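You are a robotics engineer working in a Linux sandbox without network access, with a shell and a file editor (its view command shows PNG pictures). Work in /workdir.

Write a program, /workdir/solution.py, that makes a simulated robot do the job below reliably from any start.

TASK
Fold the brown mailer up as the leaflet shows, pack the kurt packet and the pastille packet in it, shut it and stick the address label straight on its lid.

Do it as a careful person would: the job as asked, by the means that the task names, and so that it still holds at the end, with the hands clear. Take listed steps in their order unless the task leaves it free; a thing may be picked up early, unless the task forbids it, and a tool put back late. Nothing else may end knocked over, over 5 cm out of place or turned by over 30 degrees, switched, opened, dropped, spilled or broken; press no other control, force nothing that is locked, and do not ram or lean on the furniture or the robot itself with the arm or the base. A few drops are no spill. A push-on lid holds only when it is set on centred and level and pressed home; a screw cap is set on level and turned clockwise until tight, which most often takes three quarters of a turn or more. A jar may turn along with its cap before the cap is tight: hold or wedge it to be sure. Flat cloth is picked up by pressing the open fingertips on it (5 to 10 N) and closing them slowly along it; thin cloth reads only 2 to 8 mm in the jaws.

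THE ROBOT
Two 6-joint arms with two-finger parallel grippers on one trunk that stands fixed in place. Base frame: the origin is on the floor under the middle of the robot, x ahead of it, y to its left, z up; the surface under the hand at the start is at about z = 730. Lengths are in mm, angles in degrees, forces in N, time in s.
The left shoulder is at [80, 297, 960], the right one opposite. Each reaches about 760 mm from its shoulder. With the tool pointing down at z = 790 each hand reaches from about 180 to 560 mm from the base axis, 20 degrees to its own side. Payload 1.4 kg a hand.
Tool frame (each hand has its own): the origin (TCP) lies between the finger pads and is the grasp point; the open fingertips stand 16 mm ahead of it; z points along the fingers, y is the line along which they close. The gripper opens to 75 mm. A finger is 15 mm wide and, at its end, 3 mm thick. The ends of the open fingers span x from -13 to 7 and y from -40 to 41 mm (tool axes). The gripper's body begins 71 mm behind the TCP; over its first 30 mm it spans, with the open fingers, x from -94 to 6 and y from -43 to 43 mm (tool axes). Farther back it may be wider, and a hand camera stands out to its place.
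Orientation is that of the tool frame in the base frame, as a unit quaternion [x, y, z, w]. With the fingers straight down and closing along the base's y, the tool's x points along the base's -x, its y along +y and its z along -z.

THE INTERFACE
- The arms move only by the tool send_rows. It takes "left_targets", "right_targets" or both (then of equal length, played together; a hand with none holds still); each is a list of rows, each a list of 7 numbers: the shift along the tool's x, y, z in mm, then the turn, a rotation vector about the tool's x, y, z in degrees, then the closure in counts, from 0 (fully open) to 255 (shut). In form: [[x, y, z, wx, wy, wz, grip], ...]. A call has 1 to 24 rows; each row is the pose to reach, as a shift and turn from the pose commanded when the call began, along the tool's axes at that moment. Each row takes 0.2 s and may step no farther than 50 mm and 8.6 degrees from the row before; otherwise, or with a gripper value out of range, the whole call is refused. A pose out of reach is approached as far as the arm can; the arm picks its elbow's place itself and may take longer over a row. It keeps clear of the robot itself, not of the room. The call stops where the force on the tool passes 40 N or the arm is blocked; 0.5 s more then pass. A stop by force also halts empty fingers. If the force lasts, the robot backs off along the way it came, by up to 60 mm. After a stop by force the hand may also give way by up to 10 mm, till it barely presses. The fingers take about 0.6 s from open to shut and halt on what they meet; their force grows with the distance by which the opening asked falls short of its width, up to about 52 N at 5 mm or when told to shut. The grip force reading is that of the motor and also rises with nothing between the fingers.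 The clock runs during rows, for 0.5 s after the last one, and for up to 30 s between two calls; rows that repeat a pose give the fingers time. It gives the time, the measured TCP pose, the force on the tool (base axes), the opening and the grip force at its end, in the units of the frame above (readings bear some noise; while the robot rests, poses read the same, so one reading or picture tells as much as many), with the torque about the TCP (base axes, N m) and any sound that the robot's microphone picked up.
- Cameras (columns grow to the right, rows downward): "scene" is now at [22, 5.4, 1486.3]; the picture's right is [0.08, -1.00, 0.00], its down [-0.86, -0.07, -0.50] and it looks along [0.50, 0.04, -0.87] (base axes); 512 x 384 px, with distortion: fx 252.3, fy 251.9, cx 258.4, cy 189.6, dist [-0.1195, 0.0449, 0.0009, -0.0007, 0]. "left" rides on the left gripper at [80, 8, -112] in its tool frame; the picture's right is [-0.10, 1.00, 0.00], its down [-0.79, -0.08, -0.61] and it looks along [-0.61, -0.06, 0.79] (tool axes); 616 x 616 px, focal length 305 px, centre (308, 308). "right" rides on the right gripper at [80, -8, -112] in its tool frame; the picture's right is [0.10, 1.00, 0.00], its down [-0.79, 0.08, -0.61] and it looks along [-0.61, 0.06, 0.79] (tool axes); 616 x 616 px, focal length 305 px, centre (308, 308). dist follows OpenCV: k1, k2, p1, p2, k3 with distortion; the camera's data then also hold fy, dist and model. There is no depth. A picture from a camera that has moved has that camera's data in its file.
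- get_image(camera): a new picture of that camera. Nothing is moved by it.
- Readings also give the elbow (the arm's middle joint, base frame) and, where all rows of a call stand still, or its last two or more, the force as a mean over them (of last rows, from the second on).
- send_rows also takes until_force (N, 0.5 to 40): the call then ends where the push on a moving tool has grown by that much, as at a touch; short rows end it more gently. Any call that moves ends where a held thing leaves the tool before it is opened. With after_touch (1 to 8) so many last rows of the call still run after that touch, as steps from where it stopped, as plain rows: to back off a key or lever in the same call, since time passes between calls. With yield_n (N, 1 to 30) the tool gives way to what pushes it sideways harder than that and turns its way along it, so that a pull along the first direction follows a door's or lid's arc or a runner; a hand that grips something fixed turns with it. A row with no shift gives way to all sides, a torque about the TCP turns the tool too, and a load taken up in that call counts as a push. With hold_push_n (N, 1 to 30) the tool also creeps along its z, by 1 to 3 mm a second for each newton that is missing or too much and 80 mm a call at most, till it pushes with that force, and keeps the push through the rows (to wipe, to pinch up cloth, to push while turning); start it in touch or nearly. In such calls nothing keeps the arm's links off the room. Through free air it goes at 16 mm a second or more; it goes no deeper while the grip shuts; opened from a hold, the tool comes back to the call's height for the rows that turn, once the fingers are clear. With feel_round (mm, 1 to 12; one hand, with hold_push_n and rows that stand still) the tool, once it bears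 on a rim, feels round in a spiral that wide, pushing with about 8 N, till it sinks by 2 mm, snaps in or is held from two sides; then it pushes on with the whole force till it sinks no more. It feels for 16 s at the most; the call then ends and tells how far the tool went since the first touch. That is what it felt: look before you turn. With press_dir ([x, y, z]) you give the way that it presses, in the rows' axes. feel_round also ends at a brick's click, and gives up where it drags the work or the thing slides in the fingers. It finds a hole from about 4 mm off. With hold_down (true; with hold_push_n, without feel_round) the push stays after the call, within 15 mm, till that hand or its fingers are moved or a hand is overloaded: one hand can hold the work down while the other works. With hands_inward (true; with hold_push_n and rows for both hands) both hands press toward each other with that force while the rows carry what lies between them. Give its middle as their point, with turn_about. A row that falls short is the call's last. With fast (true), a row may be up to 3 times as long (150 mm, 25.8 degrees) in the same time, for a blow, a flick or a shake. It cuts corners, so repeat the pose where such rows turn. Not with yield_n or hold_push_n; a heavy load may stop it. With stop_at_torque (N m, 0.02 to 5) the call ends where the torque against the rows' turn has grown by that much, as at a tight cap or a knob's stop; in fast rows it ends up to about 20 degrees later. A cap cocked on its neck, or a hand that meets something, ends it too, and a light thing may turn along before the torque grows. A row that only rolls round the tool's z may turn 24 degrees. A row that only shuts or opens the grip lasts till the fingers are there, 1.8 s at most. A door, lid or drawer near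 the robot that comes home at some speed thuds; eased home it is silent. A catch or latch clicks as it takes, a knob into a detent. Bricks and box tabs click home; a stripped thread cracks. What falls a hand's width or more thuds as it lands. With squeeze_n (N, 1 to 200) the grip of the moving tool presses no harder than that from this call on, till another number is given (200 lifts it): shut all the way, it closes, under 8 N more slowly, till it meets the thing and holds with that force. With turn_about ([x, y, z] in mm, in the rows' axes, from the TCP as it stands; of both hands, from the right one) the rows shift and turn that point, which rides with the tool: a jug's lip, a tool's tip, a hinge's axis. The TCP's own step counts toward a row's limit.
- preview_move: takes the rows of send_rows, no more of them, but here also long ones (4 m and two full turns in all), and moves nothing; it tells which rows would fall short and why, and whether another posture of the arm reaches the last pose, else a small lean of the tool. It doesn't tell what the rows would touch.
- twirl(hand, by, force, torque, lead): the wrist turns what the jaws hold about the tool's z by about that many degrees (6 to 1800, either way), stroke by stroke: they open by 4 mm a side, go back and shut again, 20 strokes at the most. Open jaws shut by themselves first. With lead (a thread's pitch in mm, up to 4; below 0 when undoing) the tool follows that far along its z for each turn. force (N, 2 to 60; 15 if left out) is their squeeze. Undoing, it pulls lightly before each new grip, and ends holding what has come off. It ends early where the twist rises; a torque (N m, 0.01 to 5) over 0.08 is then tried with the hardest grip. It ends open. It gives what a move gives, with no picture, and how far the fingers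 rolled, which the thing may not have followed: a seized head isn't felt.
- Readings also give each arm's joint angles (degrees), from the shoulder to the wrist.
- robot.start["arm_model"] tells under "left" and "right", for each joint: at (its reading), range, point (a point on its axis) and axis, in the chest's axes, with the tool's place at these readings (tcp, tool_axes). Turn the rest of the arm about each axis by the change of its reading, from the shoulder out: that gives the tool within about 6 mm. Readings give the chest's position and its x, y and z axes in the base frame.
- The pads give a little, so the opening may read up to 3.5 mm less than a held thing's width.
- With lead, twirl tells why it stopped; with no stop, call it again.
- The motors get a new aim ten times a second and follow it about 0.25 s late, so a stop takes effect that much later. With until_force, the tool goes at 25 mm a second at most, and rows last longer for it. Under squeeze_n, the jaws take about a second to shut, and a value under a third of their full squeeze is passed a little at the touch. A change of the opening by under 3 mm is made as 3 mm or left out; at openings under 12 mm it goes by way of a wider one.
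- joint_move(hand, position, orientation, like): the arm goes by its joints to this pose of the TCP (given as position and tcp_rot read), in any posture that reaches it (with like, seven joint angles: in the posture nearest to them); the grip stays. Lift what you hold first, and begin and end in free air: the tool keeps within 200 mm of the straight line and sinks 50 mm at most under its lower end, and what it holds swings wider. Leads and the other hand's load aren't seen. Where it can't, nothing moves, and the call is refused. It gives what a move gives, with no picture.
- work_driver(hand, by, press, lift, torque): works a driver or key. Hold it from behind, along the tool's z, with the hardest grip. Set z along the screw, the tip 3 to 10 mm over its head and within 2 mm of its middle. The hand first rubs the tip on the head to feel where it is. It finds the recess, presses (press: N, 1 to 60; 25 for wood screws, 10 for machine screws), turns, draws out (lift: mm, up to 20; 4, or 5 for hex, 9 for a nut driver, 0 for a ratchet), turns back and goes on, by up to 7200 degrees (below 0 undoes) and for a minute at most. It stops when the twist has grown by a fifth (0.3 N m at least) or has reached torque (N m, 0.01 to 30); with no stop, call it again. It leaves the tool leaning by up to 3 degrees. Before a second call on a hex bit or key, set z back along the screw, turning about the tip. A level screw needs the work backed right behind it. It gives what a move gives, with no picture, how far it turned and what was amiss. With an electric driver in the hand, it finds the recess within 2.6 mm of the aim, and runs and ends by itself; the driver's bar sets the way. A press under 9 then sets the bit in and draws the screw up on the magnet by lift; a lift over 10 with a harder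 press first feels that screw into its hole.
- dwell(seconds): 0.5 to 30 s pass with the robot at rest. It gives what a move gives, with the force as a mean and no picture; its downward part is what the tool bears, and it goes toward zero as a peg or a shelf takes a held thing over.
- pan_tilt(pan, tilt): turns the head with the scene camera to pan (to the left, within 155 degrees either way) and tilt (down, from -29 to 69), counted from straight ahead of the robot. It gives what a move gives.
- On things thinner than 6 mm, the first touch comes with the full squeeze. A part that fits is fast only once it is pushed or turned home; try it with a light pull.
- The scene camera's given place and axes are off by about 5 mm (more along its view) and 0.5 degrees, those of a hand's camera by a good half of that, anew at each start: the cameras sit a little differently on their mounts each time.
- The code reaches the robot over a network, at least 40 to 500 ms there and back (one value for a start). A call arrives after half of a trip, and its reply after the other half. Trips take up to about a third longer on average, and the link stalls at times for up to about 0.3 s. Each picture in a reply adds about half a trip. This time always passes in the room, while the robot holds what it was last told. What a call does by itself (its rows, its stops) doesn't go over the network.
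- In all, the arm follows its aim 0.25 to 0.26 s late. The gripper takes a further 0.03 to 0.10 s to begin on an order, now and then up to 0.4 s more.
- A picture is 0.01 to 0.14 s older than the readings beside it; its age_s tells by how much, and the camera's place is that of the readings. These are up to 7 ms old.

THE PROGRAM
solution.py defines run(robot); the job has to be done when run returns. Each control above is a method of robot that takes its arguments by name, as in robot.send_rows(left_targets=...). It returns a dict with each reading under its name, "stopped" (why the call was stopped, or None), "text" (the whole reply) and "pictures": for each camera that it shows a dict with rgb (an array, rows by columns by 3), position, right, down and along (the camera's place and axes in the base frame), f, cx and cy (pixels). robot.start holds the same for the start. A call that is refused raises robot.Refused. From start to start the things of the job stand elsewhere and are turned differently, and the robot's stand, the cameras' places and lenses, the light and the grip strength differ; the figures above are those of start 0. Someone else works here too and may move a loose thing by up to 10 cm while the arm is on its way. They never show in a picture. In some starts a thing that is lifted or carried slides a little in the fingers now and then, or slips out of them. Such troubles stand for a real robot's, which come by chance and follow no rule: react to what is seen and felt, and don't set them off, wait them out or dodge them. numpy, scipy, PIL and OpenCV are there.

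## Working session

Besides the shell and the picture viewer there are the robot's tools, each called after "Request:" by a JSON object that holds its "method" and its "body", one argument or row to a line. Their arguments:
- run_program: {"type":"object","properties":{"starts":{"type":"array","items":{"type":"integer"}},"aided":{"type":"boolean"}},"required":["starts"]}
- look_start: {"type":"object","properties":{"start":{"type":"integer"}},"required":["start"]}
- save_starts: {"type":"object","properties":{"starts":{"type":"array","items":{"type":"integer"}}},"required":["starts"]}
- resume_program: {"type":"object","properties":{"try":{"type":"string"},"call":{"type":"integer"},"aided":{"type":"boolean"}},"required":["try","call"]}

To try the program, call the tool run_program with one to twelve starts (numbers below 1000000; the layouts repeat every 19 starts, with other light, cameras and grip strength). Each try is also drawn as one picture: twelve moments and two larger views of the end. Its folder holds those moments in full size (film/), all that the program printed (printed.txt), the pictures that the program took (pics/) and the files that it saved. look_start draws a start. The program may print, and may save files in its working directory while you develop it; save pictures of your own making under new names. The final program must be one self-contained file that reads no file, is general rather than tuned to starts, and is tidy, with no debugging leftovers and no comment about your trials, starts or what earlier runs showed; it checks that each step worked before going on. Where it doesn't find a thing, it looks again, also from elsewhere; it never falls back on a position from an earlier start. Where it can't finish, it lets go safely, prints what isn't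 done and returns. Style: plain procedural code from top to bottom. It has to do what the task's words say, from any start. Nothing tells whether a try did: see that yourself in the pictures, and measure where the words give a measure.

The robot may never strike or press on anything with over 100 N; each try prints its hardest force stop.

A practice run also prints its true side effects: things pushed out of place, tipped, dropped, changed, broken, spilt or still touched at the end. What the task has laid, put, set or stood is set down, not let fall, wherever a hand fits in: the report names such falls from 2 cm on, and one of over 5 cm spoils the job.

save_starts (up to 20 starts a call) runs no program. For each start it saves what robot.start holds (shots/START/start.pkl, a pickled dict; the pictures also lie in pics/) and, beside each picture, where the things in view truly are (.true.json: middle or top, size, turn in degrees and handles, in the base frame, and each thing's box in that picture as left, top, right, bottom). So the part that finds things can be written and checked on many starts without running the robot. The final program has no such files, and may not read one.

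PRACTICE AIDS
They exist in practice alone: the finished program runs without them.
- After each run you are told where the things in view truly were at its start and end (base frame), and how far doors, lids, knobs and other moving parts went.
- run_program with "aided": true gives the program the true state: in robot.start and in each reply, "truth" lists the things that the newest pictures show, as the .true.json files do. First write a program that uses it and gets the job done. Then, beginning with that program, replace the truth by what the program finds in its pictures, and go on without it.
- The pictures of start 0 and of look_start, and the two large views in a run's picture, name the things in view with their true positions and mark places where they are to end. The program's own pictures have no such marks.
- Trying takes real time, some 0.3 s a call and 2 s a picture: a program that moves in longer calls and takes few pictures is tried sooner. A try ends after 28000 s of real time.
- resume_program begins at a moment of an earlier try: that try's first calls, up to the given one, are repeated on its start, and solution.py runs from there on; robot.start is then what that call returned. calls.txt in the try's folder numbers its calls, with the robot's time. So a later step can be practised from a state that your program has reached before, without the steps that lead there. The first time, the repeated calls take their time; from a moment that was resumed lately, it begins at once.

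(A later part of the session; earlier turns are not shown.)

Request:
{"method": "run_program", "body": {
  "starts": [402,404,405,408,410,315,403,316,333,284,326,308],
  "aided": true
}}

```text
start 402: the program ran to its end; ended at 425 s after 237 calls; force stops 0; side effects: none; picture: runs/080_start402/film.png
truly, at the start (base frame, mm): brown mailer middle [503.0, -78.0, 731.0], turned 48.0 degrees; kurt packet middle [394.0, 370.0, 740.0], turned 1.0 degrees; brown mailer inside top [500.0, -76.0, 733.0], turned 48.0 degrees; pastille packet middle [515.0, 479.0, 739.0], turned -69.0 degrees; address label middle [405.0, -359.0, 805.0], turned -104.0 degrees; brown mailer tuck flap middle [297.0, 111.0, 731.0], turned to -0.0 degrees (shut 90.0, open 0.0); brown mailer lid middle [364.0, 50.0, 731.0], turned to -0.0 degrees (shut 90.0, open 0.0); brown mailer right lid wing middle [437.0, 132.0, 731.0], turned to 0.0 degrees (shut 90.0, open 0.0); brown mailer left lid wing middle [288.0, -31.0, 731.0], turned to 0.0 degrees (shut 90.0, open 0.0); brown mailer left back ear middle [350.0, -106.0, 731.0], turned to 0.0 degrees (shut 90.0, open 0.0); brown mailer back wall middle [433.0, -14.0, 731.0], turned to -0.0 degrees (shut 90.0, open 0.0); brown mailer left inner wall middle [369.0, -225.0, 731.0], turned to 0.0 degrees (shut 90.0, open 0.0); brown mailer left wall top middle [392.0, -200.0, 731.0], turned to 0.0 degrees (shut 90.0, open 0.0); brown mailer left outer wall middle [416.0, -174.0, 731.0], turned to 0.0 degrees (shut 90.0, open 0.0); brown mailer right back ear middle [517.0, 77.0, 731.0], turned to 0.0 degrees (shut 90.0, open 0.0); brown mailer left front ear middle [489.0, -233.0, 731.0], turned to -0.0 degrees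 (shut 90.0, open 0.0)
truly, at the end (base frame, mm): brown mailer middle [471.0, 41.0, 731.0], turned -89.0 degrees; kurt packet middle [386.0, 416.0, 740.0], turned -7.0 degrees; brown mailer inside top [475.0, 41.0, 733.0], turned -89.0 degrees; pastille packet middle [515.0, 479.0, 739.0], turned -69.0 degrees; address label middle [405.0, -359.0, 805.0], turned -104.0 degrees; brown mailer right lid wing middle [538.0, -68.0, 858.0], turned to -0.0 degrees (shut 90.0, open 0.0); brown mailer left lid wing middle [534.0, 153.0, 858.0], turned to -0.1 degrees (shut 90.0, open 0.0); brown mailer right wall top middle [473.0, -54.0, 794.0], turned to 94.6 degrees (shut 90.0, open 0.0); brown mailer left wall top middle [470.0, 136.0, 794.0], turned to 92.8 degrees (shut 90.0, open 0.0); brown mailer right outer wall middle [473.0, -58.0, 763.0], turned to 89.6 degrees (shut 90.0, open 0.0); brown mailer right inner wall middle [473.0, -50.0, 763.0], turned to 84.7 degrees (shut 90.0, open 0.0); brown mailer left outer wall middle [470.0, 139.0, 763.0], turned to 89.6 degrees (shut 90.0, open 0.0); brown mailer right back ear middle [509.0, -54.0, 762.0], turned to 89.6 degrees (shut 90.0, open 0.0); brown mailer left inner wall middle [470.0, 132.0, 763.0], turned to 86.6 degrees (shut 90.0, open 0.0); brown mailer left back ear middle [505.0, 137.0, 762.0], turned to 89.6 degrees (shut 90.0, open 0.0); brown mailer lid middle [536.0, 42.0, 857.0], turned to 1.4 degrees (shut 90.0, open 0.0)
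truly, parts that move: brown mailer tuck flap turns from 90 (shut) to 0 (open) degrees: -0 at the start, -0.7 to 6.3 on the way, -0.6 at the end; brown mailer lid turns from 90 (shut) to 0 (open) degrees: -0 at the start, -0 to 23.4 on the way, 1.4 at the end; brown mailer right lid wing turns from 90 (shut) to 0 (open) degrees: 0 at the start, 0 to 0.5 on the way, -0 at the end; brown mailer left lid wing turns from 90 (shut) to 0 (open) degrees: 0 at the start, -0.1 to 0.3 on the way, -0.1 at the end; brown mailer left back ear turns from 90 (shut) to 0 (open) degrees: 0 at the start, 0 to 90 on the way, 89.6 at the end; brown mailer back wall turns from 90 (shut) to 0 (open) degrees: -0 at the start, -0.1 to 89.2 on the way, 89.2 at the end; brown mailer left inner wall turns from 90 (shut) to 0 (open) degrees: 0 at the start, 0 to 107.8 on the way, 86.6 at the end; brown mailer left wall top turns from 90 (shut) to 0 (open) degrees: 0 at the start, -0.1 to 94 on the way, 92.8 at the end

start 404: the program ran to its end; ended at 484 s after 245 calls; force stops 0; side effects: none; picture: runs/080_start404/film.png
truly, at the start (base frame, mm): brown mailer middle [429.0, 91.0, 731.0], turned -55.0 degrees; kurt packet middle [376.0, 366.0, 740.0], turned 24.0 degrees; brown mailer inside top [432.0, 94.0, 733.0], turned -55.0 degrees; pastille packet middle [571.0, 498.0, 739.0], turned 169.0 degrees; address label middle [495.0, -280.0, 805.0], turned -128.0 degrees; brown mailer front wall middle [351.0, 36.0, 731.0], turned to 0.0 degrees (shut 90.0, open 0.0); brown mailer left inner wall middle [314.0, 254.0, 731.0], turned to 0.0 degrees (shut 90.0, open 0.0); brown mailer left wall top middle [334.0, 226.0, 731.0], turned to 0.0 degrees (shut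 90.0, open 0.0); brown mailer right front ear middle [423.0, -64.0, 731.0], turned to -0.0 degrees (shut 90.0, open 0.0); brown mailer left outer wall middle [354.0, 198.0, 731.0], turned to 0.0 degrees (shut 90.0, open 0.0); brown mailer left front ear middle [280.0, 138.0, 731.0], turned to -0.0 degrees (shut 90.0, open 0.0); brown mailer left back ear middle [435.0, 247.0, 731.0], turned to 0.0 degrees (shut 90.0, open 0.0); brown mailer right outer wall middle [503.0, -15.0, 731.0], turned to 0.0 degrees (shut 90.0, open 0.0); brown mailer right wall top middle [524.0, -44.0, 731.0], turned to 0.0 degrees (shut 90.0, open 0.0); brown mailer left lid wing middle [521.0, 291.0, 731.0], turned to 0.0 degrees (shut 90.0, open 0.0); brown mailer back wall middle [507.0, 146.0, 731.0], turned to -0.0 degrees (shut 90.0, open 0.0)
truly, at the end (base frame, mm): brown mailer middle [463.0, 36.0, 731.0], turned -90.0 degrees; kurt packet middle [342.0, 442.0, 740.0], turned 48.0 degrees; brown mailer inside top [467.0, 36.0, 733.0], turned -90.0 degrees; pastille packet middle [571.0, 498.0, 739.0], turned 169.0 degrees; address label middle [495.0, -280.0, 805.0], turned -128.0 degrees; brown mailer right lid wing middle [525.0, -75.0, 858.0], turned to -1.4 degrees (shut 90.0, open 0.0); brown mailer left lid wing middle [526.0, 146.0, 858.0], turned to 0.1 degrees (shut 90.0, open 0.0); brown mailer right wall top middle [462.0, -59.0, 794.0], turned to 93.5 degrees (shut 90.0, open 0.0); brown mailer left wall top middle [464.0, 132.0, 794.0], turned to 92.2 degrees (shut 90.0, open 0.0); brown mailer right outer wall middle [462.0, -62.0, 763.0], turned to 89.6 degrees (shut 90.0, open 0.0); brown mailer left outer wall middle [464.0, 135.0, 763.0], turned to 89.6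 degrees (shut 90.0, open 0.0); brown mailer right inner wall middle [462.0, -55.0, 763.0], turned to 85.9 degrees (shut 90.0, open 0.0); brown mailer left inner wall middle [464.0, 128.0, 763.0], turned to 87.1 degrees (shut 90.0, open 0.0); brown mailer right back ear middle [498.0, -59.0, 762.0], turned to 89.6 degrees (shut 90.0, open 0.0); brown mailer left back ear middle [500.0, 131.0, 762.0], turned to 89.6 degrees (shut 90.0, open 0.0); label feeder middle [521.0, -301.0, 767.0], turned -128.0 degrees
truly, parts that move: brown mailer front wall turns from 90 (shut) to 0 (open) degrees: 0 at the start, 0 to 93.8 on the way, 89.2 at the end; brown mailer left inner wall turns from 90 (shut) to 0 (open) degrees: 0 at the start, 0 to 107.2 on the way, 87.1 at the end; brown mailer left wall top turns from 90 (shut) to 0 (open) degrees: 0 at the start, -0.1 to 93.4 on the way, 92.2 at the end; brown mailer right front ear turns from 90 (shut) to 0 (open) degrees: -0 at the start, -1.4 to 90 on the way, 89.6 at the end; brown mailer left outer wall turns from 90 (shut) to 0 (open) degrees: 0 at the start, -0.1 to 90.1 on the way, 89.6 at the end; brown mailer left front ear turns from 90 (shut) to 0 (open) degrees: -0 at the start, -1.4 to 89.7 on the way, 89.6 at the end; brown mailer left back ear turns from 90 (shut) to 0 (open) degrees: 0 at the start, 0 to 90.1 on the way, 89.6 at the end; brown mailer right outer wall turns from 90 (shut) to 0 (open) degrees: 0 at the start, -0.2 to 90.4 on the way, 89.6 at the end

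start 405: the program ran to its end; ended at 517 s after 251 calls; force stops 1, the hardest at 44 N; side effects: none; picture: runs/080_start405/film.png
truly, at the start (base frame, mm): brown mailer middle [487.0, -114.0, 731.0], turned -131.0 degrees; kurt packet middle [380.0, 340.0, 740.0], turned 95.0 degrees; brown mailer inside top [490.0, -116.0, 733.0], turned -131.0 degrees; pastille packet middle [507.0, 196.0, 739.0], turned 40.0 degrees; address label middle [553.0, -481.0, 805.0], turned -81.0 degrees; brown mailer right wall top middle [380.0, -238.0, 731.0], turned to 0.0 degrees (shut 90.0, open 0.0); brown mailer right inner wall middle [357.0, -264.0, 731.0], turned to 0.0 degrees (shut 90.0, open 0.0); brown mailer right outer wall middle [402.0, -212.0, 731.0], turned to 0.0 degrees (shut 90.0, open 0.0); brown mailer right front ear middle [335.0, -146.0, 731.0], turned to -0.0 degrees (shut 90.0, open 0.0); brown mailer right back ear middle [478.0, -269.0, 731.0], turned to 0.0 degrees (shut 90.0, open 0.0); brown mailer front wall middle [415.0, -51.0, 731.0], turned to 0.0 degrees (shut 90.0, open 0.0); brown mailer back wall middle [560.0, -176.0, 731.0], turned to -0.0 degrees (shut 90.0, open 0.0); brown mailer right lid wing middle [559.0, -322.0, 731.0], turned to 0.0 degrees (shut 90.0, open 0.0); brown mailer lid middle [631.0, -238.0, 731.0], turned to -0.0 degrees (shut 90.0, open 0.0); label feeder middle [585.0, -476.0, 767.0], turned -81.0 degrees; brown mailer left front ear middle [497.0, 41.0, 731.0], turned to -0.0 degrees (shut 90.0, open 0.0)
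truly, at the end (base frame, mm): brown mailer middle [465.0, 44.0, 731.0], turned -88.0 degrees; kurt packet middle [346.0, 391.0, 740.0], turned 117.0 degrees; brown mailer inside top [469.0, 44.0, 733.0], turned -88.0 degrees; pastille packet middle [539.0, 353.0, 739.0], turned 74.0 degrees; address label middle [553.0, -481.0, 805.0], turned -81.0 degrees; brown mailer left lid wing middle [522.0, 156.0, 858.0], turned to -1.4 degrees (shut 90.0, open 0.0); brown mailer right lid wing middle [530.0, -65.0, 858.0], turned to -1.4 degrees (shut 90.0, open 0.0); brown mailer right wall top middle [468.0, -51.0, 794.0], turned to 93.6 degrees (shut 90.0, open 0.0); brown mailer left wall top middle [462.0, 139.0, 794.0], turned to 92.3 degrees (shut 90.0, open 0.0); brown mailer right outer wall middle [468.0, -55.0, 763.0], turned to 89.6 degrees (shut 90.0, open 0.0); brown mailer right inner wall middle [468.0, -48.0, 763.0], turned to 85.8 degrees (shut 90.0, open 0.0); brown mailer left outer wall middle [462.0, 142.0, 763.0], turned to 89.6 degrees (shut 90.0, open 0.0); brown mailer left inner wall middle [462.0, 135.0, 763.0], turned to 87.1 degrees (shut 90.0, open 0.0); brown mailer right back ear middle [504.0, -50.0, 762.0], turned to 89.6 degrees (shut 90.0, open 0.0); brown mailer left back ear middle [497.0, 140.0, 762.0], turned to 89.6 degrees (shut 90.0, open 0.0); brown mailer lid middle [525.0, 46.0, 857.0], turned to 4.6 degrees (shut 90.0, open 0.0)
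truly, parts that move: brown mailer right wall top turns from 90 (shut) to 0 (open) degrees: 0 at the start, 0 to 93.6 on the way, 93.6 at the end; brown mailer right inner wall turns from 90 (shut) to 0 (open) degrees: 0 at the start, 0 to 107.3 on the way, 85.8 at the end; brown mailer right outer wall turns from 90 (shut) to 0 (open) degrees: 0 at the start, 0 to 90.4 on the way, 89.6 at the end; brown mailer right front ear turns from 90 (shut) to 0 (open) degrees: -0 at the start, -1.3 to 90 on the way, 89.6 at the end; brown mailer right back ear turns from 90 (shut) to 0 (open) degrees: 0 at the start, 0 to 93.5 on the way, 89.6 at the end; brown mailer front wall turns from 90 (shut) to 0 (open) degrees: 0 at the start, 0 to 95.1 on the way, 90.4 at the end; brown mailer back wall turns from 90 (shut) to 0 (open) degrees: -0 at the start, -0 to 89.3 on the way, 89.3 at the end; brown mailer right lid wing turns from 90 (shut) to 0 (open) degrees: 0 at the start, -1.4 to 0.2 on the way, -1.4 at the end

start 408: the program ran to its end; ended at 432 s after 250 calls; force stops 0; side effects: none; picture: runs/080_start408/film.png
truly, at the start (base frame, mm): brown mailer middle [459.0, -32.0, 731.0], turned 139.0 degrees; kurt packet middle [446.0, 298.0, 740.0], turned -68.0 degrees; brown mailer inside top [456.0, -35.0, 733.0], turned 139.0 degrees; pastille packet middle [685.0, 240.0, 739.0], turned 7.0 degrees; address label middle [534.0, -424.0, 805.0], turned -60.0 degrees; brown mailer right front ear middle [428.0, 120.0, 731.0], turned to -0.0 degrees (shut 90.0, open 0.0); brown mailer right inner wall middle [309.0, 99.0, 731.0], turned to 0.0 degrees (shut 90.0, open 0.0); brown mailer right wall top middle [335.0, 76.0, 731.0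], turned to 0.0 degrees (shut 90.0, open 0.0); brown mailer right outer wall middle [361.0, 53.0, 731.0], turned to 0.0 degrees (shut 90.0, open 0.0); brown mailer right back ear middle [304.0, -22.0, 731.0], turned to 0.0 degrees (shut 90.0, open 0.0); brown mailer front wall middle [521.0, 40.0, 731.0], turned to 0.0 degrees (shut 90.0, open 0.0); brown mailer lid middle [334.0, -175.0, 731.0], turned to -0.0 degrees (shut 90.0, open 0.0); brown mailer right lid wing middle [250.0, -103.0, 731.0], turned to 0.0 degrees (shut 90.0, open 0.0); brown mailer back wall middle [396.0, -104.0, 731.0], turned to -0.0 degrees (shut 90.0, open 0.0); brown mailer tuck flap middle [275.0, -243.0, 731.0], turned to -0.0 degrees (shut 90.0, open 0.0); brown mailer left lid wing middle [417.0, -249.0, 731.0], turned to 0.0 degrees (shut 90.0, open 0.0)
truly, at the end (base frame, mm): brown mailer middle [465.0, 37.0, 731.0], turned -90.0 degrees; kurt packet middle [456.0, 399.0, 740.0], turned -89.0 degrees; brown mailer inside top [469.0, 37.0, 733.0], turned -90.0 degrees; pastille packet middle [685.0, 240.0, 739.0], turned 7.0 degrees; address label middle [534.0, -424.0, 805.0], turned -60.0 degrees; brown mailer right lid wing middle [529.0, -74.0, 858.0], turned to -0.8 degrees (shut 90.0, open 0.0); brown mailer left lid wing middle [529.0, 147.0, 858.0], turned to 0.1 degrees (shut 90.0, open 0.0); brown mailer right wall top middle [465.0, -58.0, 794.0], turned to 93.6 degrees (shut 90.0, open 0.0); brown mailer left wall top middle [465.0, 132.0, 794.0], turned to 92.3 degrees (shut 90.0, open 0.0); brown mailer right outer wall middle [465.0, -62.0, 763.0], turned to 89.6 degrees (shut 90.0, open 0.0); brown mailer right inner wall middle [465.0, -55.0, 763.0], turned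 to 85.7 degrees (shut 90.0, open 0.0); brown mailer left outer wall middle [466.0, 135.0, 763.0], turned to 89.6 degrees (shut 90.0, open 0.0); brown mailer left inner wall middle [465.0, 128.0, 763.0], turned to 87.1 degrees (shut 90.0, open 0.0); brown mailer right back ear middle [501.0, -58.0, 762.0], turned to 89.6 degrees (shut 90.0, open 0.0); brown mailer left back ear middle [501.0, 132.0, 762.0], turned to 89.6 degrees (shut 90.0, open 0.0); brown mailer lid middle [529.0, 37.0, 857.0], turned to 1.5 degrees (shut 90.0, open 0.0)
truly, parts that move: brown mailer right front ear turns from 90 (shut) to 0 (open) degrees: -0 at the start, -1.1 to 90 on the way, 89.6 at the end; brown mailer right inner wall turns from 90 (shut) to 0 (open) degrees: 0 at the start, -0.1 to 106.7 on the way, 85.7 at the end; brown mailer right wall top turns from 90 (shut) to 0 (open) degrees: 0 at the start, 0 to 93.6 on the way, 93.6 at the end; brown mailer right outer wall turns from 90 (shut) to 0 (open) degrees: 0 at the start, -0.1 to 90.4 on the way, 89.6 at the end; brown mailer right back ear turns from 90 (shut) to 0 (open) degrees: 0 at the start, 0 to 93.2 on the way, 89.6 at the end; brown mailer front wall turns from 90 (shut) to 0 (open) degrees: 0 at the start, 0 to 92.5 on the way, 90.6 at the end; brown mailer lid turns from 90 (shut) to 0 (open) degrees: -0 at the start, -0 to 24.4 on the way, 1.5 at the end; brown mailer right lid wing turns from 90 (shut) to 0 (open) degrees: 0 at the start, -0.8 to 0.2 on the way, -0.8 at the end

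start 410: the program ran to its end; ended at 422 s after 236 calls; force stops 0; side effects: none; picture: runs/080_start410/film.png
truly, at the start (base frame, mm): brown mailer middle [418.0, -147.0, 731.0], turned -11.0 degrees; kurt packet middle [328.0, 293.0, 740.0], turned -153.0 degrees; brown mailer inside top [419.0, -143.0, 733.0], turned -11.0 degrees; pastille packet middle [469.0, 277.0, 739.0], turned 4.0 degrees; address label middle [314.0, -393.0, 805.0], turned -55.0 degrees; brown mailer front wall middle [401.0, -240.0, 731.0], turned to 0.0 degrees (shut 90.0, open 0.0); brown mailer left front ear middle [279.0, -216.0, 731.0], turned to -0.0 degrees (shut 90.0, open 0.0); brown mailer left outer wall middle [291.0, -122.0, 731.0], turned to 0.0 degrees (shut 90.0, open 0.0); brown mailer left lid wing middle [345.0, 61.0, 731.0], turned to 0.0 degrees (shut 90.0, open 0.0); brown mailer tuck flap middle [470.0, 128.0, 731.0], turned to -0.0 degrees (shut 90.0, open 0.0); brown mailer left wall top middle [256.0, -116.0, 731.0], turned to 0.0 degrees (shut 90.0, open 0.0); brown mailer lid middle [454.0, 40.0, 731.0], turned to -0.0 degrees (shut 90.0, open 0.0); label feeder middle [341.0, -375.0, 767.0], turned -55.0 degrees; brown mailer left inner wall middle [223.0, -110.0, 731.0], turned to 0.0 degrees (shut 90.0, open 0.0); brown mailer left back ear middle [314.0, -31.0, 731.0], turned to 0.0 degrees (shut 90.0, open 0.0); brown mailer back wall middle [436.0, -53.0, 731.0], turned to -0.0 degrees (shut 90.0, open 0.0)
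truly, at the end (base frame, mm): brown mailer middle [465.0, 41.0, 731.0], turned -90.0 degrees; kurt packet middle [338.0, 415.0, 740.0], turned -126.0 degrees; brown mailer inside top [469.0, 41.0, 733.0], turned -90.0 degrees; pastille packet middle [526.0, 375.0, 739.0], turned 29.0 degrees; address label middle [314.0, -393.0, 805.0], turned -55.0 degrees; brown mailer right lid wing middle [527.0, -70.0, 858.0], turned to -1.4 degrees (shut 90.0, open 0.0); brown mailer left lid wing middle [526.0, 151.0, 858.0], turned to -1.3 degrees (shut 90.0, open 0.0); brown mailer right wall top middle [465.0, -54.0, 794.0], turned to 93.9 degrees (shut 90.0, open 0.0); brown mailer left wall top middle [465.0, 136.0, 794.0], turned to 91.9 degrees (shut 90.0, open 0.0); brown mailer right outer wall middle [466.0, -58.0, 763.0], turned to 89.6 degrees (shut 90.0, open 0.0); brown mailer left outer wall middle [465.0, 139.0, 763.0], turned to 89.6 degrees (shut 90.0, open 0.0); brown mailer right inner wall middle [465.0, -51.0, 763.0], turned to 85.5 degrees (shut 90.0, open 0.0); brown mailer left inner wall middle [465.0, 132.0, 763.0], turned to 87.4 degrees (shut 90.0, open 0.0); brown mailer right back ear middle [501.0, -54.0, 762.0], turned to 89.6 degrees (shut 90.0, open 0.0); brown mailer left back ear middle [501.0, 136.0, 762.0], turned to 89.6 degrees (shut 90.0, open 0.0); brown mailer lid middle [526.0, 41.0, 857.0], turned to 4.4 degrees (shut 90.0, open 0.0)
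truly, parts that move: brown mailer front wall turns from 90 (shut) to 0 (open) degrees: 0 at the start, 0 to 92.9 on the way, 89.6 at the end; brown mailer left front ear turns from 90 (shut) to 0 (open) degrees: -0 at the start, -1.2 to 90 on the way, 89.6 at the end; brown mailer left outer wall turns from 90 (shut) to 0 (open) degrees: 0 at the start, -0.1 to 90.4 on the way, 89.6 at the end; brown mailer left lid wing turns from 90 (shut) to 0 (open) degrees: 0 at the start, -1.4 to 0.3 on the way, -1.3 at the end; brown mailer tuck flap turns from 90 (shut) to 0 (open) degrees: -0 at the start, -0.7 to 6.3 on the way, -0.6 at the end; brown mailer left wall top turns from 90 (shut) to 0 (open) degrees: 0 at the start, 0 to 93.3 on the way, 91.9 at the end; brown mailer lid turns from 90 (shut) to 0 (open) degrees: -0 at the start, -0 to 25.6 on the way, 4.4 at the end; brown mailer left inner wall turns from 90 (shut) to 0 (open) degrees: 0 at the start, 0 to 107.3 on the way, 87.4 at the end

start 315: the program ran to its end; ended at 477 s after 239 calls; force stops 0; side effects: none; picture: runs/080_start315/film.png
truly, at the start (base frame, mm): brown mailer middle [418.0, -147.0, 731.0], turned -11.0 degrees; kurt packet middle [328.0, 293.0, 740.0], turned -153.0 degrees; brown mailer inside top [419.0, -143.0, 733.0], turned -11.0 degrees; pastille packet middle [469.0, 277.0, 739.0], turned 4.0 degrees; address label middle [314.0, -393.0, 805.0], turned -55.0 degrees; brown mailer left lid wing middle [345.0, 61.0, 731.0], turned to 0.0 degrees (shut 90.0, open 0.0); brown mailer tuck flap middle [470.0, 128.0, 731.0], turned to -0.0 degrees (shut 90.0, open 0.0); brown mailer lid middle [454.0, 40.0, 731.0], turned to -0.0 degrees (shut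 90.0, open 0.0); brown mailer left outer wall middle [291.0, -122.0, 731.0], turned to 0.0 degrees (shut 90.0, open 0.0); brown mailer left wall top middle [256.0, -116.0, 731.0], turned to 0.0 degrees (shut 90.0, open 0.0); brown mailer left front ear middle [279.0, -216.0, 731.0], turned to -0.0 degrees (shut 90.0, open 0.0); brown mailer left inner wall middle [223.0, -110.0, 731.0], turned to 0.0 degrees (shut 90.0, open 0.0); brown mailer left back ear middle [314.0, -31.0, 731.0], turned to 0.0 degrees (shut 90.0, open 0.0); brown mailer back wall middle [436.0, -53.0, 731.0], turned to -0.0 degrees (shut 90.0, open 0.0); brown mailer front wall middle [401.0, -240.0, 731.0], turned to 0.0 degrees (shut 90.0, open 0.0); brown mailer right lid wing middle [562.0, 20.0, 731.0], turned to 0.0 degrees (shut 90.0, open 0.0)
truly, at the end (base frame, mm): brown mailer middle [463.0, 33.0, 731.0], turned -90.0 degrees; kurt packet middle [334.0, 410.0, 740.0], turned -123.0 degrees; brown mailer inside top [467.0, 33.0, 733.0], turned -90.0 degrees; pastille packet middle [522.0, 369.0, 739.0], turned 27.0 degrees; address label middle [314.0, -393.0, 805.0], turned -55.0 degrees; brown mailer right lid wing middle [526.0, -77.0, 858.0], turned to 5.2 degrees (shut 90.0, open 0.0); brown mailer left lid wing middle [527.0, 144.0, 858.0], turned to -0.7 degrees (shut 90.0, open 0.0); brown mailer right wall top middle [464.0, -62.0, 794.0], turned to 94.0 degrees (shut 90.0, open 0.0); brown mailer left wall top middle [463.0, 129.0, 794.0], turned to 92.2 degrees (shut 90.0, open 0.0); brown mailer right outer wall middle [464.0, -65.0, 763.0], turned to 89.6 degrees (shut 90.0, open 0.0); brown mailer right inner wall middle [463.0, -58.0, 763.0], turned to 85.3 degrees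 (shut 90.0, open 0.0); brown mailer left outer wall middle [463.0, 132.0, 763.0], turned to 89.6 degrees (shut 90.0, open 0.0); brown mailer right back ear middle [499.0, -62.0, 762.0], turned to 89.6 degrees (shut 90.0, open 0.0); brown mailer left inner wall middle [463.0, 125.0, 763.0], turned to 87.2 degrees (shut 90.0, open 0.0); brown mailer left back ear middle [498.0, 129.0, 762.0], turned to 89.6 degrees (shut 90.0, open 0.0); brown mailer lid middle [527.0, 34.0, 857.0], turned to 1.3 degrees (shut 90.0, open 0.0)
truly, parts that move: brown mailer left lid wing turns from 90 (shut) to 0 (open) degrees: 0 at the start, -0.8 to 0.4 on the way, -0.7 at the end; brown mailer tuck flap turns from 90 (shut) to 0 (open) degrees: -0 at the start, -1.1 to 6.6 on the way, -0.8 at the end; brown mailer lid turns from 90 (shut) to 0 (open) degrees: -0 at the start, -0 to 25.8 on the way, 1.3 at the end; brown mailer left outer wall turns from 90 (shut) to 0 (open) degrees: 0 at the start, -0.4 to 90.4 on the way, 89.6 at the end; brown mailer left wall top turns from 90 (shut) to 0 (open) degrees: 0 at the start, 0 to 93.5 on the way, 92.2 at the end; brown mailer left front ear turns from 90 (shut) to 0 (open) degrees: -0 at the start, -1.3 to 90 on the way, 89.6 at the end; brown mailer left inner wall turns from 90 (shut) to 0 (open) degrees: 0 at the start, 0 to 108.5 on the way, 87.2 at the end; brown mailer left back ear turns from 90 (shut) to 0 (open) degrees: 0 at the start, 0 to 90 on the way, 89.6 at the end

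start 403: the program ran to its end; ended at 441 s after 243 calls; force stops 0; side effects: none; picture: runs/080_start403/film.png
truly, at the start (base frame, mm): brown mailer middle [339.0, 92.0, 731.0], turned -81.0 degrees; kurt packet middle [417.0, 338.0, 740.0], turned -174.0 degrees; brown mailer inside top [343.0, 93.0, 733.0], turned -81.0 degrees; pastille packet middle [569.0, 345.0, 739.0], turned -27.0 degrees; address label middle [384.0, -403.0, 805.0], turned -77.0 degrees; brown mailer right front ear middle [265.0, -44.0, 731.0], turned to -0.0 degrees (shut 90.0, open 0.0); brown mailer right outer wall middle [359.0, -36.0, 731.0], turned to 0.0 degrees (shut 90.0, open 0.0); brown mailer right wall top middle [365.0, -70.0, 731.0], turned to 0.0 degrees (shut 90.0, open 0.0); brown mailer right inner wall middle [370.0, -104.0, 731.0], turned to 0.0 degrees (shut 90.0, open 0.0); brown mailer front wall middle [245.0, 78.0, 731.0], turned to 0.0 degrees (shut 90.0, open 0.0); brown mailer right back ear middle [451.0, -15.0, 731.0], turned to 0.0 degrees (shut 90.0, open 0.0); brown mailer back wall middle [433.0, 107.0, 731.0], turned to -0.0 degrees (shut 90.0, open 0.0); brown mailer left front ear middle [227.0, 200.0, 731.0], turned to -0.0 degrees (shut 90.0, open 0.0); brown mailer left inner wall middle [308.0, 289.0, 731.0], turned to 0.0 degrees (shut 90.0, open 0.0); brown mailer left outer wall middle [319.0, 221.0, 731.0], turned to 0.0 degrees (shut 90.0, open 0.0); brown mailer right lid wing middle [545.0, 13.0, 731.0], turned to 0.0 degrees (shut 90.0, open 0.0)
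truly, at the end (base frame, mm): brown mailer middle [461.0, 37.0, 731.0], turned -90.0 degrees; kurt packet middle [424.0, 426.0, 740.0], turned -166.0 degrees; brown mailer inside top [465.0, 37.0, 733.0], turned -90.0 degrees; pastille packet middle [553.0, 376.0, 739.0], turned -48.0 degrees; address label middle [384.0, -403.0, 805.0], turned -77.0 degrees; brown mailer right lid wing middle [527.0, -73.0, 858.0], turned to 0.4 degrees (shut 90.0, open 0.0); brown mailer left lid wing middle [527.0, 148.0, 858.0], turned to 0.3 degrees (shut 90.0, open 0.0); brown mailer right wall top middle [461.0, -58.0, 794.0], turned to 94.6 degrees (shut 90.0, open 0.0); brown mailer left wall top middle [460.0, 133.0, 794.0], turned to 93.4 degrees (shut 90.0, open 0.0); brown mailer right outer wall middle [461.0, -61.0, 763.0], turned to 89.6 degrees (shut 90.0, open 0.0); brown mailer right inner wall middle [461.0, -54.0, 763.0], turned to 84.7 degrees (shut 90.0, open 0.0); brown mailer left outer wall middle [460.0, 136.0, 763.0], turned to 89.6 degrees (shut 90.0, open 0.0); brown mailer left inner wall middle [460.0, 129.0, 763.0], turned to 85.9 degrees (shut 90.0, open 0.0); brown mailer right back ear middle [496.0, -58.0, 762.0], turned to 89.6 degrees (shut 90.0, open 0.0); brown mailer left back ear middle [496.0, 133.0, 762.0], turned to 89.6 degrees (shut 90.0, open 0.0); brown mailer lid middle [527.0, 37.0, 857.0], turned to -0.7 degrees (shut 90.0, open 0.0)
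truly, parts that move: brown mailer right front ear turns from 90 (shut) to 0 (open) degrees: -0 at the start, -1 to 90 on the way, 89.6 at the end; brown mailer right outer wall turns from 90 (shut) to 0 (open) degrees: 0 at the start, 0 to 90.4 on the way, 89.6 at the end; brown mailer right wall top turns from 90 (shut) to 0 (open) degrees: 0 at the start, 0 to 94.7 on the way, 94.6 at the end; brown mailer right inner wall turns from 90 (shut) to 0 (open) degrees: 0 at the start, 0 to 103.7 on the way, 84.7 at the end; brown mailer front wall turns from 90 (shut) to 0 (open) degrees: 0 at the start, 0 to 92.6 on the way, 89.2 at the end; brown mailer right back ear turns from 90 (shut) to 0 (open) degrees: 0 at the start, 0 to 93 on the way, 89.6 at the end; brown mailer back wall turns from 90 (shut) to 0 (open) degrees: -0 at the start, -0 to 89.1 on the way, 89.1 at the end; brown mailer left front ear turns from 90 (shut) to 0 (open) degrees: -0 at the start, -1 to 90 on the way, 89.6 at the end

start 316: the program ran to its end; ended at 452 s after 245 calls; force stops 0; side effects: none; picture: runs/080_start316/film.png
truly, at the start (base frame, mm): brown mailer middle [427.0, 150.0, 731.0], turned -168.0 degrees; kurt packet middle [365.0, 518.0, 740.0], turned 108.0 degrees; brown mailer inside top [428.0, 146.0, 733.0], turned -168.0 degrees; pastille packet middle [348.0, 385.0, 739.0], turned -83.0 degrees; address label middle [418.0, -325.0, 805.0], turned -64.0 degrees; brown mailer right back ear middle [326.0, 31.0, 731.0], turned to 0.0 degrees (shut 90.0, open 0.0); brown mailer right lid wing middle [360.0, -60.0, 731.0], turned to 0.0 degrees (shut 90.0, open 0.0); brown mailer right inner wall middle [233.0, 107.0, 731.0],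 turned to 0.0 degrees (shut 90.0, open 0.0); brown mailer right wall top middle [266.0, 115.0, 731.0], turned to 0.0 degrees (shut 90.0, open 0.0); brown mailer right outer wall middle [300.0, 122.0, 731.0], turned to 0.0 degrees (shut 90.0, open 0.0); brown mailer front wall middle [407.0, 243.0, 731.0], turned to 0.0 degrees (shut 90.0, open 0.0); brown mailer right front ear middle [286.0, 216.0, 731.0], turned to -0.0 degrees (shut 90.0, open 0.0); brown mailer back wall middle [448.0, 56.0, 731.0], turned to -0.0 degrees (shut 90.0, open 0.0); brown mailer lid middle [467.0, -36.0, 731.0], turned to -0.0 degrees (shut 90.0, open 0.0); brown mailer left front ear middle [528.0, 268.0, 731.0], turned to -0.0 degrees (shut 90.0, open 0.0); brown mailer tuck flap middle [487.0, -124.0, 731.0], turned to -0.0 degrees (shut 90.0, open 0.0)
truly, at the end (base frame, mm): brown mailer middle [458.0, 41.0, 731.0], turned -90.0 degrees; kurt packet middle [365.0, 518.0, 740.0], turned 108.0 degrees; brown mailer inside top [462.0, 41.0, 733.0], turned -90.0 degrees; pastille packet middle [348.0, 385.0, 739.0], turned -83.0 degrees; address label middle [418.0, -325.0, 805.0], turned -65.0 degrees; brown mailer left lid wing middle [524.0, 152.0, 858.0], turned to 0.2 degrees (shut 90.0, open 0.0); brown mailer right lid wing middle [523.0, -69.0, 858.0], turned to 6.0 degrees (shut 90.0, open 0.0); brown mailer right wall top middle [458.0, -54.0, 794.0], turned to 93.3 degrees (shut 90.0, open 0.0); brown mailer left wall top middle [457.0, 136.0, 794.0], turned to 92.2 degrees (shut 90.0, open 0.0); brown mailer right outer wall middle [459.0, -58.0, 763.0], turned to 89.6 degrees (shut 90.0, open 0.0); brown mailer left outer wall middle [457.0, 139.0, 763.0], turned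 to 89.6 degrees (shut 90.0, open 0.0); brown mailer right inner wall middle [458.0, -51.0, 763.0], turned to 86.0 degrees (shut 90.0, open 0.0); brown mailer left inner wall middle [457.0, 132.0, 763.0], turned to 87.1 degrees (shut 90.0, open 0.0); brown mailer right back ear middle [494.0, -54.0, 762.0], turned to 89.6 degrees (shut 90.0, open 0.0); brown mailer left back ear middle [493.0, 136.0, 762.0], turned to 89.6 degrees (shut 90.0, open 0.0); label feeder middle [448.0, -311.0, 767.0], turned -65.0 degrees
truly, parts that move: brown mailer right back ear turns from 90 (shut) to 0 (open) degrees: 0 at the start, 0 to 94.8 on the way, 89.6 at the end; brown mailer right lid wing turns from 90 (shut) to 0 (open) degrees: 0 at the start, 0 to 6 on the way, 6 at the end; brown mailer right inner wall turns from 90 (shut) to 0 (open) degrees: 0 at the start, -0.1 to 100.9 on the way, 86 at the end; brown mailer right wall top turns from 90 (shut) to 0 (open) degrees: 0 at the start, -0.1 to 98 on the way, 93.3 at the end; brown mailer right outer wall turns from 90 (shut) to 0 (open) degrees: 0 at the start, -0.1 to 90.4 on the way, 89.6 at the end; brown mailer front wall turns from 90 (shut) to 0 (open) degrees: 0 at the start, 0 to 94.1 on the way, 89.4 at the end; brown mailer right front ear turns from 90 (shut) to 0 (open) degrees: -0 at the start, -1.3 to 90 on the way, 89.6 at the end; brown mailer back wall turns from 90 (shut) to 0 (open) degrees: -0 at the start, -0 to 89.2 on the way, 89.2 at the end

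start 333: the program ran to its end; ended at 495 s after 268 calls; force stops 2, the hardest at 40 N; side effects: none; picture: runs/080_start333/film.png
truly, at the start (base frame, mm): brown mailer middle [356.0, 103.0, 731.0], turned -91.0 degrees; kurt packet middle [402.0, 444.0, 740.0], turned -34.0 degrees; brown mailer inside top [360.0, 103.0, 733.0], turned -91.0 degrees; pastille packet middle [514.0, 293.0, 739.0], turned 78.0 degrees; address label middle [439.0, -247.0, 805.0], turned -73.0 degrees; brown mailer right front ear middle [259.0, -19.0, 731.0], turned to -0.0 degrees (shut 90.0, open 0.0); brown mailer left front ear middle [264.0, 228.0, 731.0], turned to -0.0 degrees (shut 90.0, open 0.0); brown mailer left outer wall middle [359.0, 233.0, 731.0], turned to 0.0 degrees (shut 90.0, open 0.0); brown mailer left wall top middle [359.0, 268.0, 731.0], turned to 0.0 degrees (shut 90.0, open 0.0); brown mailer left inner wall middle [360.0, 302.0, 731.0], turned to 0.0 degrees (shut 90.0, open 0.0); brown mailer right outer wall middle [353.0, -27.0, 731.0], turned to 0.0 degrees (shut 90.0, open 0.0); brown mailer right wall top middle [352.0, -62.0, 731.0], turned to 0.0 degrees (shut 90.0, open 0.0); brown mailer right inner wall middle [351.0, -96.0, 731.0], turned to 0.0 degrees (shut 90.0, open 0.0); brown mailer front wall middle [260.0, 105.0, 731.0], turned to 0.0 degrees (shut 90.0, open 0.0); brown mailer left back ear middle [453.0, 224.0, 731.0], turned to 0.0 degrees (shut 90.0, open 0.0); brown mailer right back ear middle [447.0, -23.0, 731.0], turned to 0.0 degrees (shut 90.0, open 0.0)
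truly, at the end (base frame, mm): brown mailer middle [463.0, 39.0, 731.0], turned -89.0 degrees; kurt packet middle [389.0, 505.0, 740.0], turned -65.0 degrees; brown mailer inside top [467.0, 39.0, 733.0], turned -89.0 degrees; pastille packet middle [512.0, 494.0, 739.0], turned 90.0 degrees; address label middle [439.0, -247.0, 805.0], turned -73.0 degrees; brown mailer right lid wing middle [530.0, -70.0, 858.0], turned to 0.2 degrees (shut 90.0, open 0.0); brown mailer left lid wing middle [527.0, 151.0, 858.0], turned to 0.2 degrees (shut 90.0, open 0.0); label feeder middle [470.0, -237.0, 767.0], turned -73.0 degrees; brown mailer right wall top middle [464.0, -56.0, 794.0], turned to 92.9 degrees (shut 90.0, open 0.0); brown mailer left wall top middle [462.0, 134.0, 794.0], turned to 92.0 degrees (shut 90.0, open 0.0); brown mailer right outer wall middle [464.0, -59.0, 763.0], turned to 89.6 degrees (shut 90.0, open 0.0); brown mailer right inner wall middle [464.0, -52.0, 763.0], turned to 86.5 degrees (shut 90.0, open 0.0); brown mailer left outer wall middle [462.0, 138.0, 763.0], turned to 89.6 degrees (shut 90.0, open 0.0); brown mailer left inner wall middle [462.0, 131.0, 763.0], turned to 87.3 degrees (shut 90.0, open 0.0); brown mailer right back ear middle [500.0, -55.0, 762.0], turned to 89.6 degrees (shut 90.0, open 0.0); brown mailer left back ear middle [498.0, 135.0, 762.0], turned to 89.6 degrees (shut 90.0, open 0.0)
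truly, parts that move: brown mailer right front ear turns from 90 (shut) to 0 (open) degrees: -0 at the start, -1.3 to 90 on the way, 89.6 at the end; brown mailer left front ear turns from 90 (shut) to 0 (open) degrees: -0 at the start, -1.3 to 89.8 on the way, 89.6 at the end; brown mailer left outer wall turns from 90 (shut) to 0 (open) degrees: 0 at the start, -0.3 to 90.2 on the way, 89.6 at the end; brown mailer left wall top turns from 90 (shut) to 0 (open) degrees: 0 at the start, 0 to 94.2 on the way, 92 at the end; brown mailer left inner wall turns from 90 (shut) to 0 (open) degrees: 0 at the start, 0 to 109.8 on the way, 87.3 at the end; brown mailer right outer wall turns from 90 (shut) to 0 (open) degrees: 0 at the start, -0.2 to 90.4 on the way, 89.6 at the end; brown mailer right wall top turns from 90 (shut) to 0 (open) degrees: 0 at the start, -0.3 to 94 on the way, 92.9 at the end; brown mailer right inner wall turns from 90 (shut) to 0 (open) degrees: 0 at the start, -0.1 to 110.1 on the way, 86.5 at the end

start 284: the program ran to its end; ended at 595 s after 282 calls; force stops 1, the hardest at 40 N; side effects: none; picture: runs/080_start284/film.png
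truly, at the start (base frame, mm): brown mailer middle [443.0, 67.0, 731.0], turned -123.0 degrees; kurt packet middle [291.0, 396.0, 740.0], turned -94.0 degrees; brown mailer inside top [446.0, 65.0, 733.0], turned -123.0 degrees; pastille packet middle [337.0, 253.0, 739.0], turned 94.0 degrees; address label middle [480.0, -373.0, 805.0], turned -71.0 degrees; brown mailer right inner wall middle [333.0, -99.0, 731.0], turned to 0.0 degrees (shut 90.0, open 0.0); brown mailer right wall top middle [352.0, -71.0, 731.0], turned to 0.0 degrees (shut 90.0, open 0.0); brown mailer right outer wall middle [371.0, -42.0, 731.0], turned to 0.0 degrees (shut 90.0, open 0.0); brown mailer right front ear middle [296.0, 15.0, 731.0], turned to -0.0 degrees (shut 90.0, open 0.0); brown mailer right back ear middle [453.0, -88.0, 731.0], turned to 0.0 degrees (shut 90.0, open 0.0); brown mailer front wall middle [363.0, 119.0, 731.0], turned to 0.0 degrees (shut 90.0, open 0.0); brown mailer right lid wing middle [541.0, -130.0, 731.0], turned to 0.0 degrees (shut 90.0, open 0.0); brown mailer back wall middle [522.0, 14.0, 731.0], turned to -0.0 degrees (shut 90.0, open 0.0); brown mailer left front ear middle [432.0, 222.0, 731.0], turned to -0.0 degrees (shut 90.0, open 0.0); brown mailer lid middle [601.0, -37.0, 731.0], turned to -0.0 degrees (shut 90.0, open 0.0); brown mailer left outer wall middle [514.0, 175.0, 731.0], turned to 0.0 degrees (shut 90.0, open 0.0)
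truly, at the end (base frame, mm): brown mailer middle [466.0, 38.0, 731.0], turned -90.0 degrees; kurt packet middle [291.0, 396.0, 740.0], turned -94.0 degrees; brown mailer inside top [470.0, 38.0, 733.0], turned -90.0 degrees; pastille packet middle [432.0, 412.0, 739.0], turned 65.0 degrees; address label middle [480.0, -373.0, 805.0], turned -71.0 degrees; brown mailer right lid wing middle [530.0, -72.0, 858.0], turned to -0.4 degrees (shut 90.0, open 0.0); brown mailer left lid wing middle [529.0, 149.0, 858.0], turned to 0.2 degrees (shut 90.0, open 0.0); brown mailer right wall top middle [466.0, -57.0, 794.0], turned to 91.4 degrees (shut 90.0, open 0.0); brown mailer left wall top middle [466.0, 133.0, 794.0], turned to 92.0 degrees (shut 90.0, open 0.0); brown mailer right outer wall middle [466.0, -60.0, 763.0], turned to 89.6 degrees (shut 90.0, open 0.0); brown mailer right inner wall middle [466.0, -53.0, 763.0], turned to 87.9 degrees (shut 90.0, open 0.0); brown mailer left outer wall middle [466.0, 137.0, 763.0], turned to 89.6 degrees (shut 90.0, open 0.0); brown mailer right back ear middle [502.0, -57.0, 762.0], turned to 89.6 degrees (shut 90.0, open 0.0); brown mailer left inner wall middle [466.0, 129.0, 763.0], turned to 87.3 degrees (shut 90.0, open 0.0); brown mailer left back ear middle [501.0, 133.0, 762.0], turned to 89.6 degrees (shut 90.0, open 0.0); brown mailer lid middle [530.0, 38.0, 857.0], turned to 1.8 degrees (shut 90.0, open 0.0)
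truly, parts that move: brown mailer right inner wall turns from 90 (shut) to 0 (open) degrees: 0 at the start, 0 to 105.9 on the way, 87.9 at the end; brown mailer right wall top turns from 90 (shut) to 0 (open) degrees: 0 at the start, 0 to 91.4 on the way, 91.4 at the end; brown mailer right outer wall turns from 90 (shut) to 0 (open) degrees: 0 at the start, -0.3 to 90.4 on the way, 89.6 at the end; brown mailer right front ear turns from 90 (shut) to 0 (open) degrees: -0 at the start, -0.5 to 90 on the way, 89.6 at the end; brown mailer right back ear turns from 90 (shut) to 0 (open) degrees: 0 at the start, 0 to 93 on the way, 89.6 at the end; brown mailer front wall turns from 90 (shut) to 0 (open) degrees: 0 at the start, 0 to 93.6 on the way, 89.2 at the end; brown mailer right lid wing turns from 90 (shut) to 0 (open) degrees: 0 at the start, -0.4 to 0.2 on the way, -0.4 at the end; brown mailer back wall turns from 90 (shut) to 0 (open) degrees: -0 at the start, -0 to 91.3 on the way, 89.2 at the end

start 326: the program ran to its end; ended at 433 s after 236 calls; force stops 0; side effects: none; picture: runs/080_start326/film.png
truly, at the start (base frame, mm): brown mailer middle [503.0, -78.0, 731.0], turned 48.0 degrees; kurt packet middle [394.0, 370.0, 740.0], turned 1.0 degrees; brown mailer inside top [500.0, -76.0, 733.0], turned 48.0 degrees; pastille packet middle [515.0, 479.0, 739.0], turned -69.0 degrees; address label middle [405.0, -359.0, 805.0], turned -104.0 degrees; brown mailer left back ear middle [350.0, -106.0, 731.0], turned to 0.0 degrees (shut 90.0, open 0.0); brown mailer left lid wing middle [288.0, -31.0, 731.0], turned to 0.0 degrees (shut 90.0, open 0.0); brown mailer right lid wing middle [437.0, 132.0, 731.0],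 turned to 0.0 degrees (shut 90.0, open 0.0); brown mailer left wall top middle [392.0, -200.0, 731.0], turned to 0.0 degrees (shut 90.0, open 0.0); brown mailer left outer wall middle [415.0, -174.0, 731.0], turned to 0.0 degrees (shut 90.0, open 0.0); brown mailer tuck flap middle [297.0, 110.0, 731.0], turned to -0.0 degrees (shut 90.0, open 0.0); brown mailer left inner wall middle [369.0, -225.0, 731.0], turned to 0.0 degrees (shut 90.0, open 0.0); brown mailer back wall middle [433.0, -14.0, 731.0], turned to -0.0 degrees (shut 90.0, open 0.0); brown mailer lid middle [364.0, 50.0, 731.0], turned to -0.0 degrees (shut 90.0, open 0.0); brown mailer right back ear middle [517.0, 76.0, 731.0], turned to 0.0 degrees (shut 90.0, open 0.0); brown mailer left front ear middle [489.0, -233.0, 731.0], turned to -0.0 degrees (shut 90.0, open 0.0)
truly, at the end (base frame, mm): brown mailer middle [460.0, 38.0, 731.0], turned -89.0 degrees; kurt packet middle [379.0, 417.0, 740.0], turned -7.0 degrees; brown mailer inside top [464.0, 38.0, 733.0], turned -89.0 degrees; pastille packet middle [515.0, 479.0, 739.0], turned -69.0 degrees; address label middle [405.0, -359.0, 805.0], turned -104.0 degrees; brown mailer right lid wing middle [526.0, -71.0, 858.0], turned to -1.4 degrees (shut 90.0, open 0.0); brown mailer left lid wing middle [522.0, 150.0, 858.0], turned to -1.4 degrees (shut 90.0, open 0.0); brown mailer right wall top middle [462.0, -57.0, 794.0], turned to 93.0 degrees (shut 90.0, open 0.0); brown mailer left wall top middle [458.0, 133.0, 794.0], turned to 91.9 degrees (shut 90.0, open 0.0); brown mailer right outer wall middle [462.0, -60.0, 763.0], turned to 89.6 degrees (shut 90.0, open 0.0); brown mailer right inner wall middle [462.0, -53.0, 763.0],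 turned to 86.3 degrees (shut 90.0, open 0.0); brown mailer left outer wall middle [458.0, 137.0, 763.0], turned to 89.6 degrees (shut 90.0, open 0.0); brown mailer right back ear middle [498.0, -56.0, 762.0], turned to 89.6 degrees (shut 90.0, open 0.0); brown mailer left inner wall middle [458.0, 130.0, 763.0], turned to 87.4 degrees (shut 90.0, open 0.0); brown mailer left back ear middle [494.0, 134.0, 762.0], turned to 89.6 degrees (shut 90.0, open 0.0); brown mailer lid middle [524.0, 39.0, 857.0], turned to 1.8 degrees (shut 90.0, open 0.0)
truly, parts that move: brown mailer left back ear turns from 90 (shut) to 0 (open) degrees: 0 at the start, 0 to 89.7 on the way, 89.6 at the end; brown mailer left lid wing turns from 90 (shut) to 0 (open) degrees: 0 at the start, -1.4 to 0.2 on the way, -1.4 at the end; brown mailer right lid wing turns from 90 (shut) to 0 (open) degrees: 0 at the start, -1.4 to 0.2 on the way, -1.4 at the end; brown mailer left wall top turns from 90 (shut) to 0 (open) degrees: 0 at the start, -0.1 to 93.7 on the way, 91.9 at the end; brown mailer left outer wall turns from 90 (shut) to 0 (open) degrees: 0 at the start, -0.2 to 90.1 on the way, 89.6 at the end; brown mailer tuck flap turns from 90 (shut) to 0 (open) degrees: -0 at the start, -0.8 to 6.5 on the way, -0.5 at the end; brown mailer left inner wall turns from 90 (shut) to 0 (open) degrees: 0 at the start, -0.1 to 108.2 on the way, 87.4 at the end; brown mailer back wall turns from 90 (shut) to 0 (open) degrees: -0 at the start, -0 to 89.3 on the way, 89.3 at the end

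start 308: the program ran to its end; ended at 471 s after 237 calls; force stops 0; side effects: none; picture: runs/080_start308/film.png
truly, at the start (base frame, mm): brown mailer middle [339.0, 93.0, 731.0], turned -81.0 degrees; kurt packet middle [417.0, 338.0, 740.0], turned -174.0 degrees; brown mailer inside top [343.0, 93.0, 733.0], turned -81.0 degrees; pastille packet middle [569.0, 345.0, 739.0], turned -27.0 degrees; address label middle [384.0, -403.0, 805.0], turned -77.0 degrees; brown mailer right front ear middle [265.0, -44.0, 731.0], turned to -0.0 degrees (shut 90.0, open 0.0); brown mailer front wall middle [245.0, 78.0, 731.0], turned to 0.0 degrees (shut 90.0, open 0.0); brown mailer right outer wall middle [359.0, -36.0, 731.0], turned to 0.0 degrees (shut 90.0, open 0.0); brown mailer left wall top middle [313.0, 255.0, 731.0], turned to 0.0 degrees (shut 90.0, open 0.0); brown mailer left outer wall middle [319.0, 221.0, 731.0], turned to 0.0 degrees (shut 90.0, open 0.0); brown mailer right wall top middle [365.0, -70.0, 731.0], turned to 0.0 degrees (shut 90.0, open 0.0); brown mailer left inner wall middle [308.0, 289.0, 731.0], turned to 0.0 degrees (shut 90.0, open 0.0); brown mailer right inner wall middle [370.0, -104.0, 731.0], turned to 0.0 degrees (shut 90.0, open 0.0); brown mailer left front ear middle [227.0, 200.0, 731.0], turned to -0.0 degrees (shut 90.0, open 0.0); brown mailer left back ear middle [413.0, 229.0, 731.0], turned to 0.0 degrees (shut 90.0, open 0.0); brown mailer right back ear middle [451.0, -15.0, 731.0], turned to 0.0 degrees (shut 90.0, open 0.0)
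truly, at the end (base frame, mm): brown mailer middle [463.0, 41.0, 731.0], turned -89.0 degrees; kurt packet middle [430.0, 423.0, 740.0], turned -159.0 degrees; brown mailer inside top [467.0, 41.0, 733.0], turned -89.0 degrees; pastille packet middle [569.0, 345.0, 739.0], turned -27.0 degrees; address label middle [384.0, -403.0, 805.0], turned -77.0 degrees; brown mailer right lid wing middle [531.0, -68.0, 858.0], turned to 0.3 degrees (shut 90.0, open 0.0); brown mailer left lid wing middle [527.0, 153.0, 858.0], turned to 0.3 degrees (shut 90.0, open 0.0); brown mailer right wall top middle [465.0, -55.0, 794.0], turned to 94.1 degrees (shut 90.0, open 0.0); brown mailer left wall top middle [461.0, 136.0, 794.0], turned to 92.8 degrees (shut 90.0, open 0.0); brown mailer right outer wall middle [465.0, -58.0, 763.0], turned to 89.6 degrees (shut 90.0, open 0.0); brown mailer left outer wall middle [461.0, 139.0, 763.0], turned to 89.6 degrees (shut 90.0, open 0.0); brown mailer right inner wall middle [464.0, -51.0, 763.0], turned to 85.2 degrees (shut 90.0, open 0.0); brown mailer left inner wall middle [461.0, 132.0, 763.0], turned to 86.5 degrees (shut 90.0, open 0.0); brown mailer right back ear middle [500.0, -54.0, 762.0], turned to 89.6 degrees (shut 90.0, open 0.0); brown mailer left back ear middle [496.0, 137.0, 762.0], turned to 89.6 degrees (shut 90.0, open 0.0); brown mailer lid middle [529.0, 42.0, 857.0], turned to -0.7 degrees (shut 90.0, open 0.0)
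truly, parts that move: brown mailer right front ear turns from 90 (shut) to 0 (open) degrees: -0 at the start, -1 to 91.2 on the way, 89.6 at the end; brown mailer front wall turns from 90 (shut) to 0 (open) degrees: 0 at the start, 0 to 92.6 on the way, 89.2 at the end; brown mailer right outer wall turns from 90 (shut) to 0 (open) degrees: 0 at the start, -0.1 to 90.4 on the way, 89.6 at the end; brown mailer left wall top turns from 90 (shut) to 0 (open) degrees: 0 at the start, 0 to 94.7 on the way, 92.8 at the end; brown mailer left outer wall turns from 90 (shut) to 0 (open) degrees: 0 at the start, -0.1 to 90.4 on the way, 89.6 at the end; brown mailer right wall top turns from 90 (shut) to 0 (open) degrees: 0 at the start, 0 to 94.6 on the way, 94.1 at the end; brown mailer left inner wall turns from 90 (shut) to 0 (open) degrees: 0 at the start, 0 to 109.1 on the way, 86.5 at the end; brown mailer right inner wall turns from 90 (shut) to 0 (open) degrees: 0 at the start, 0 to 106.1 on the way, 85.2 at the end
```

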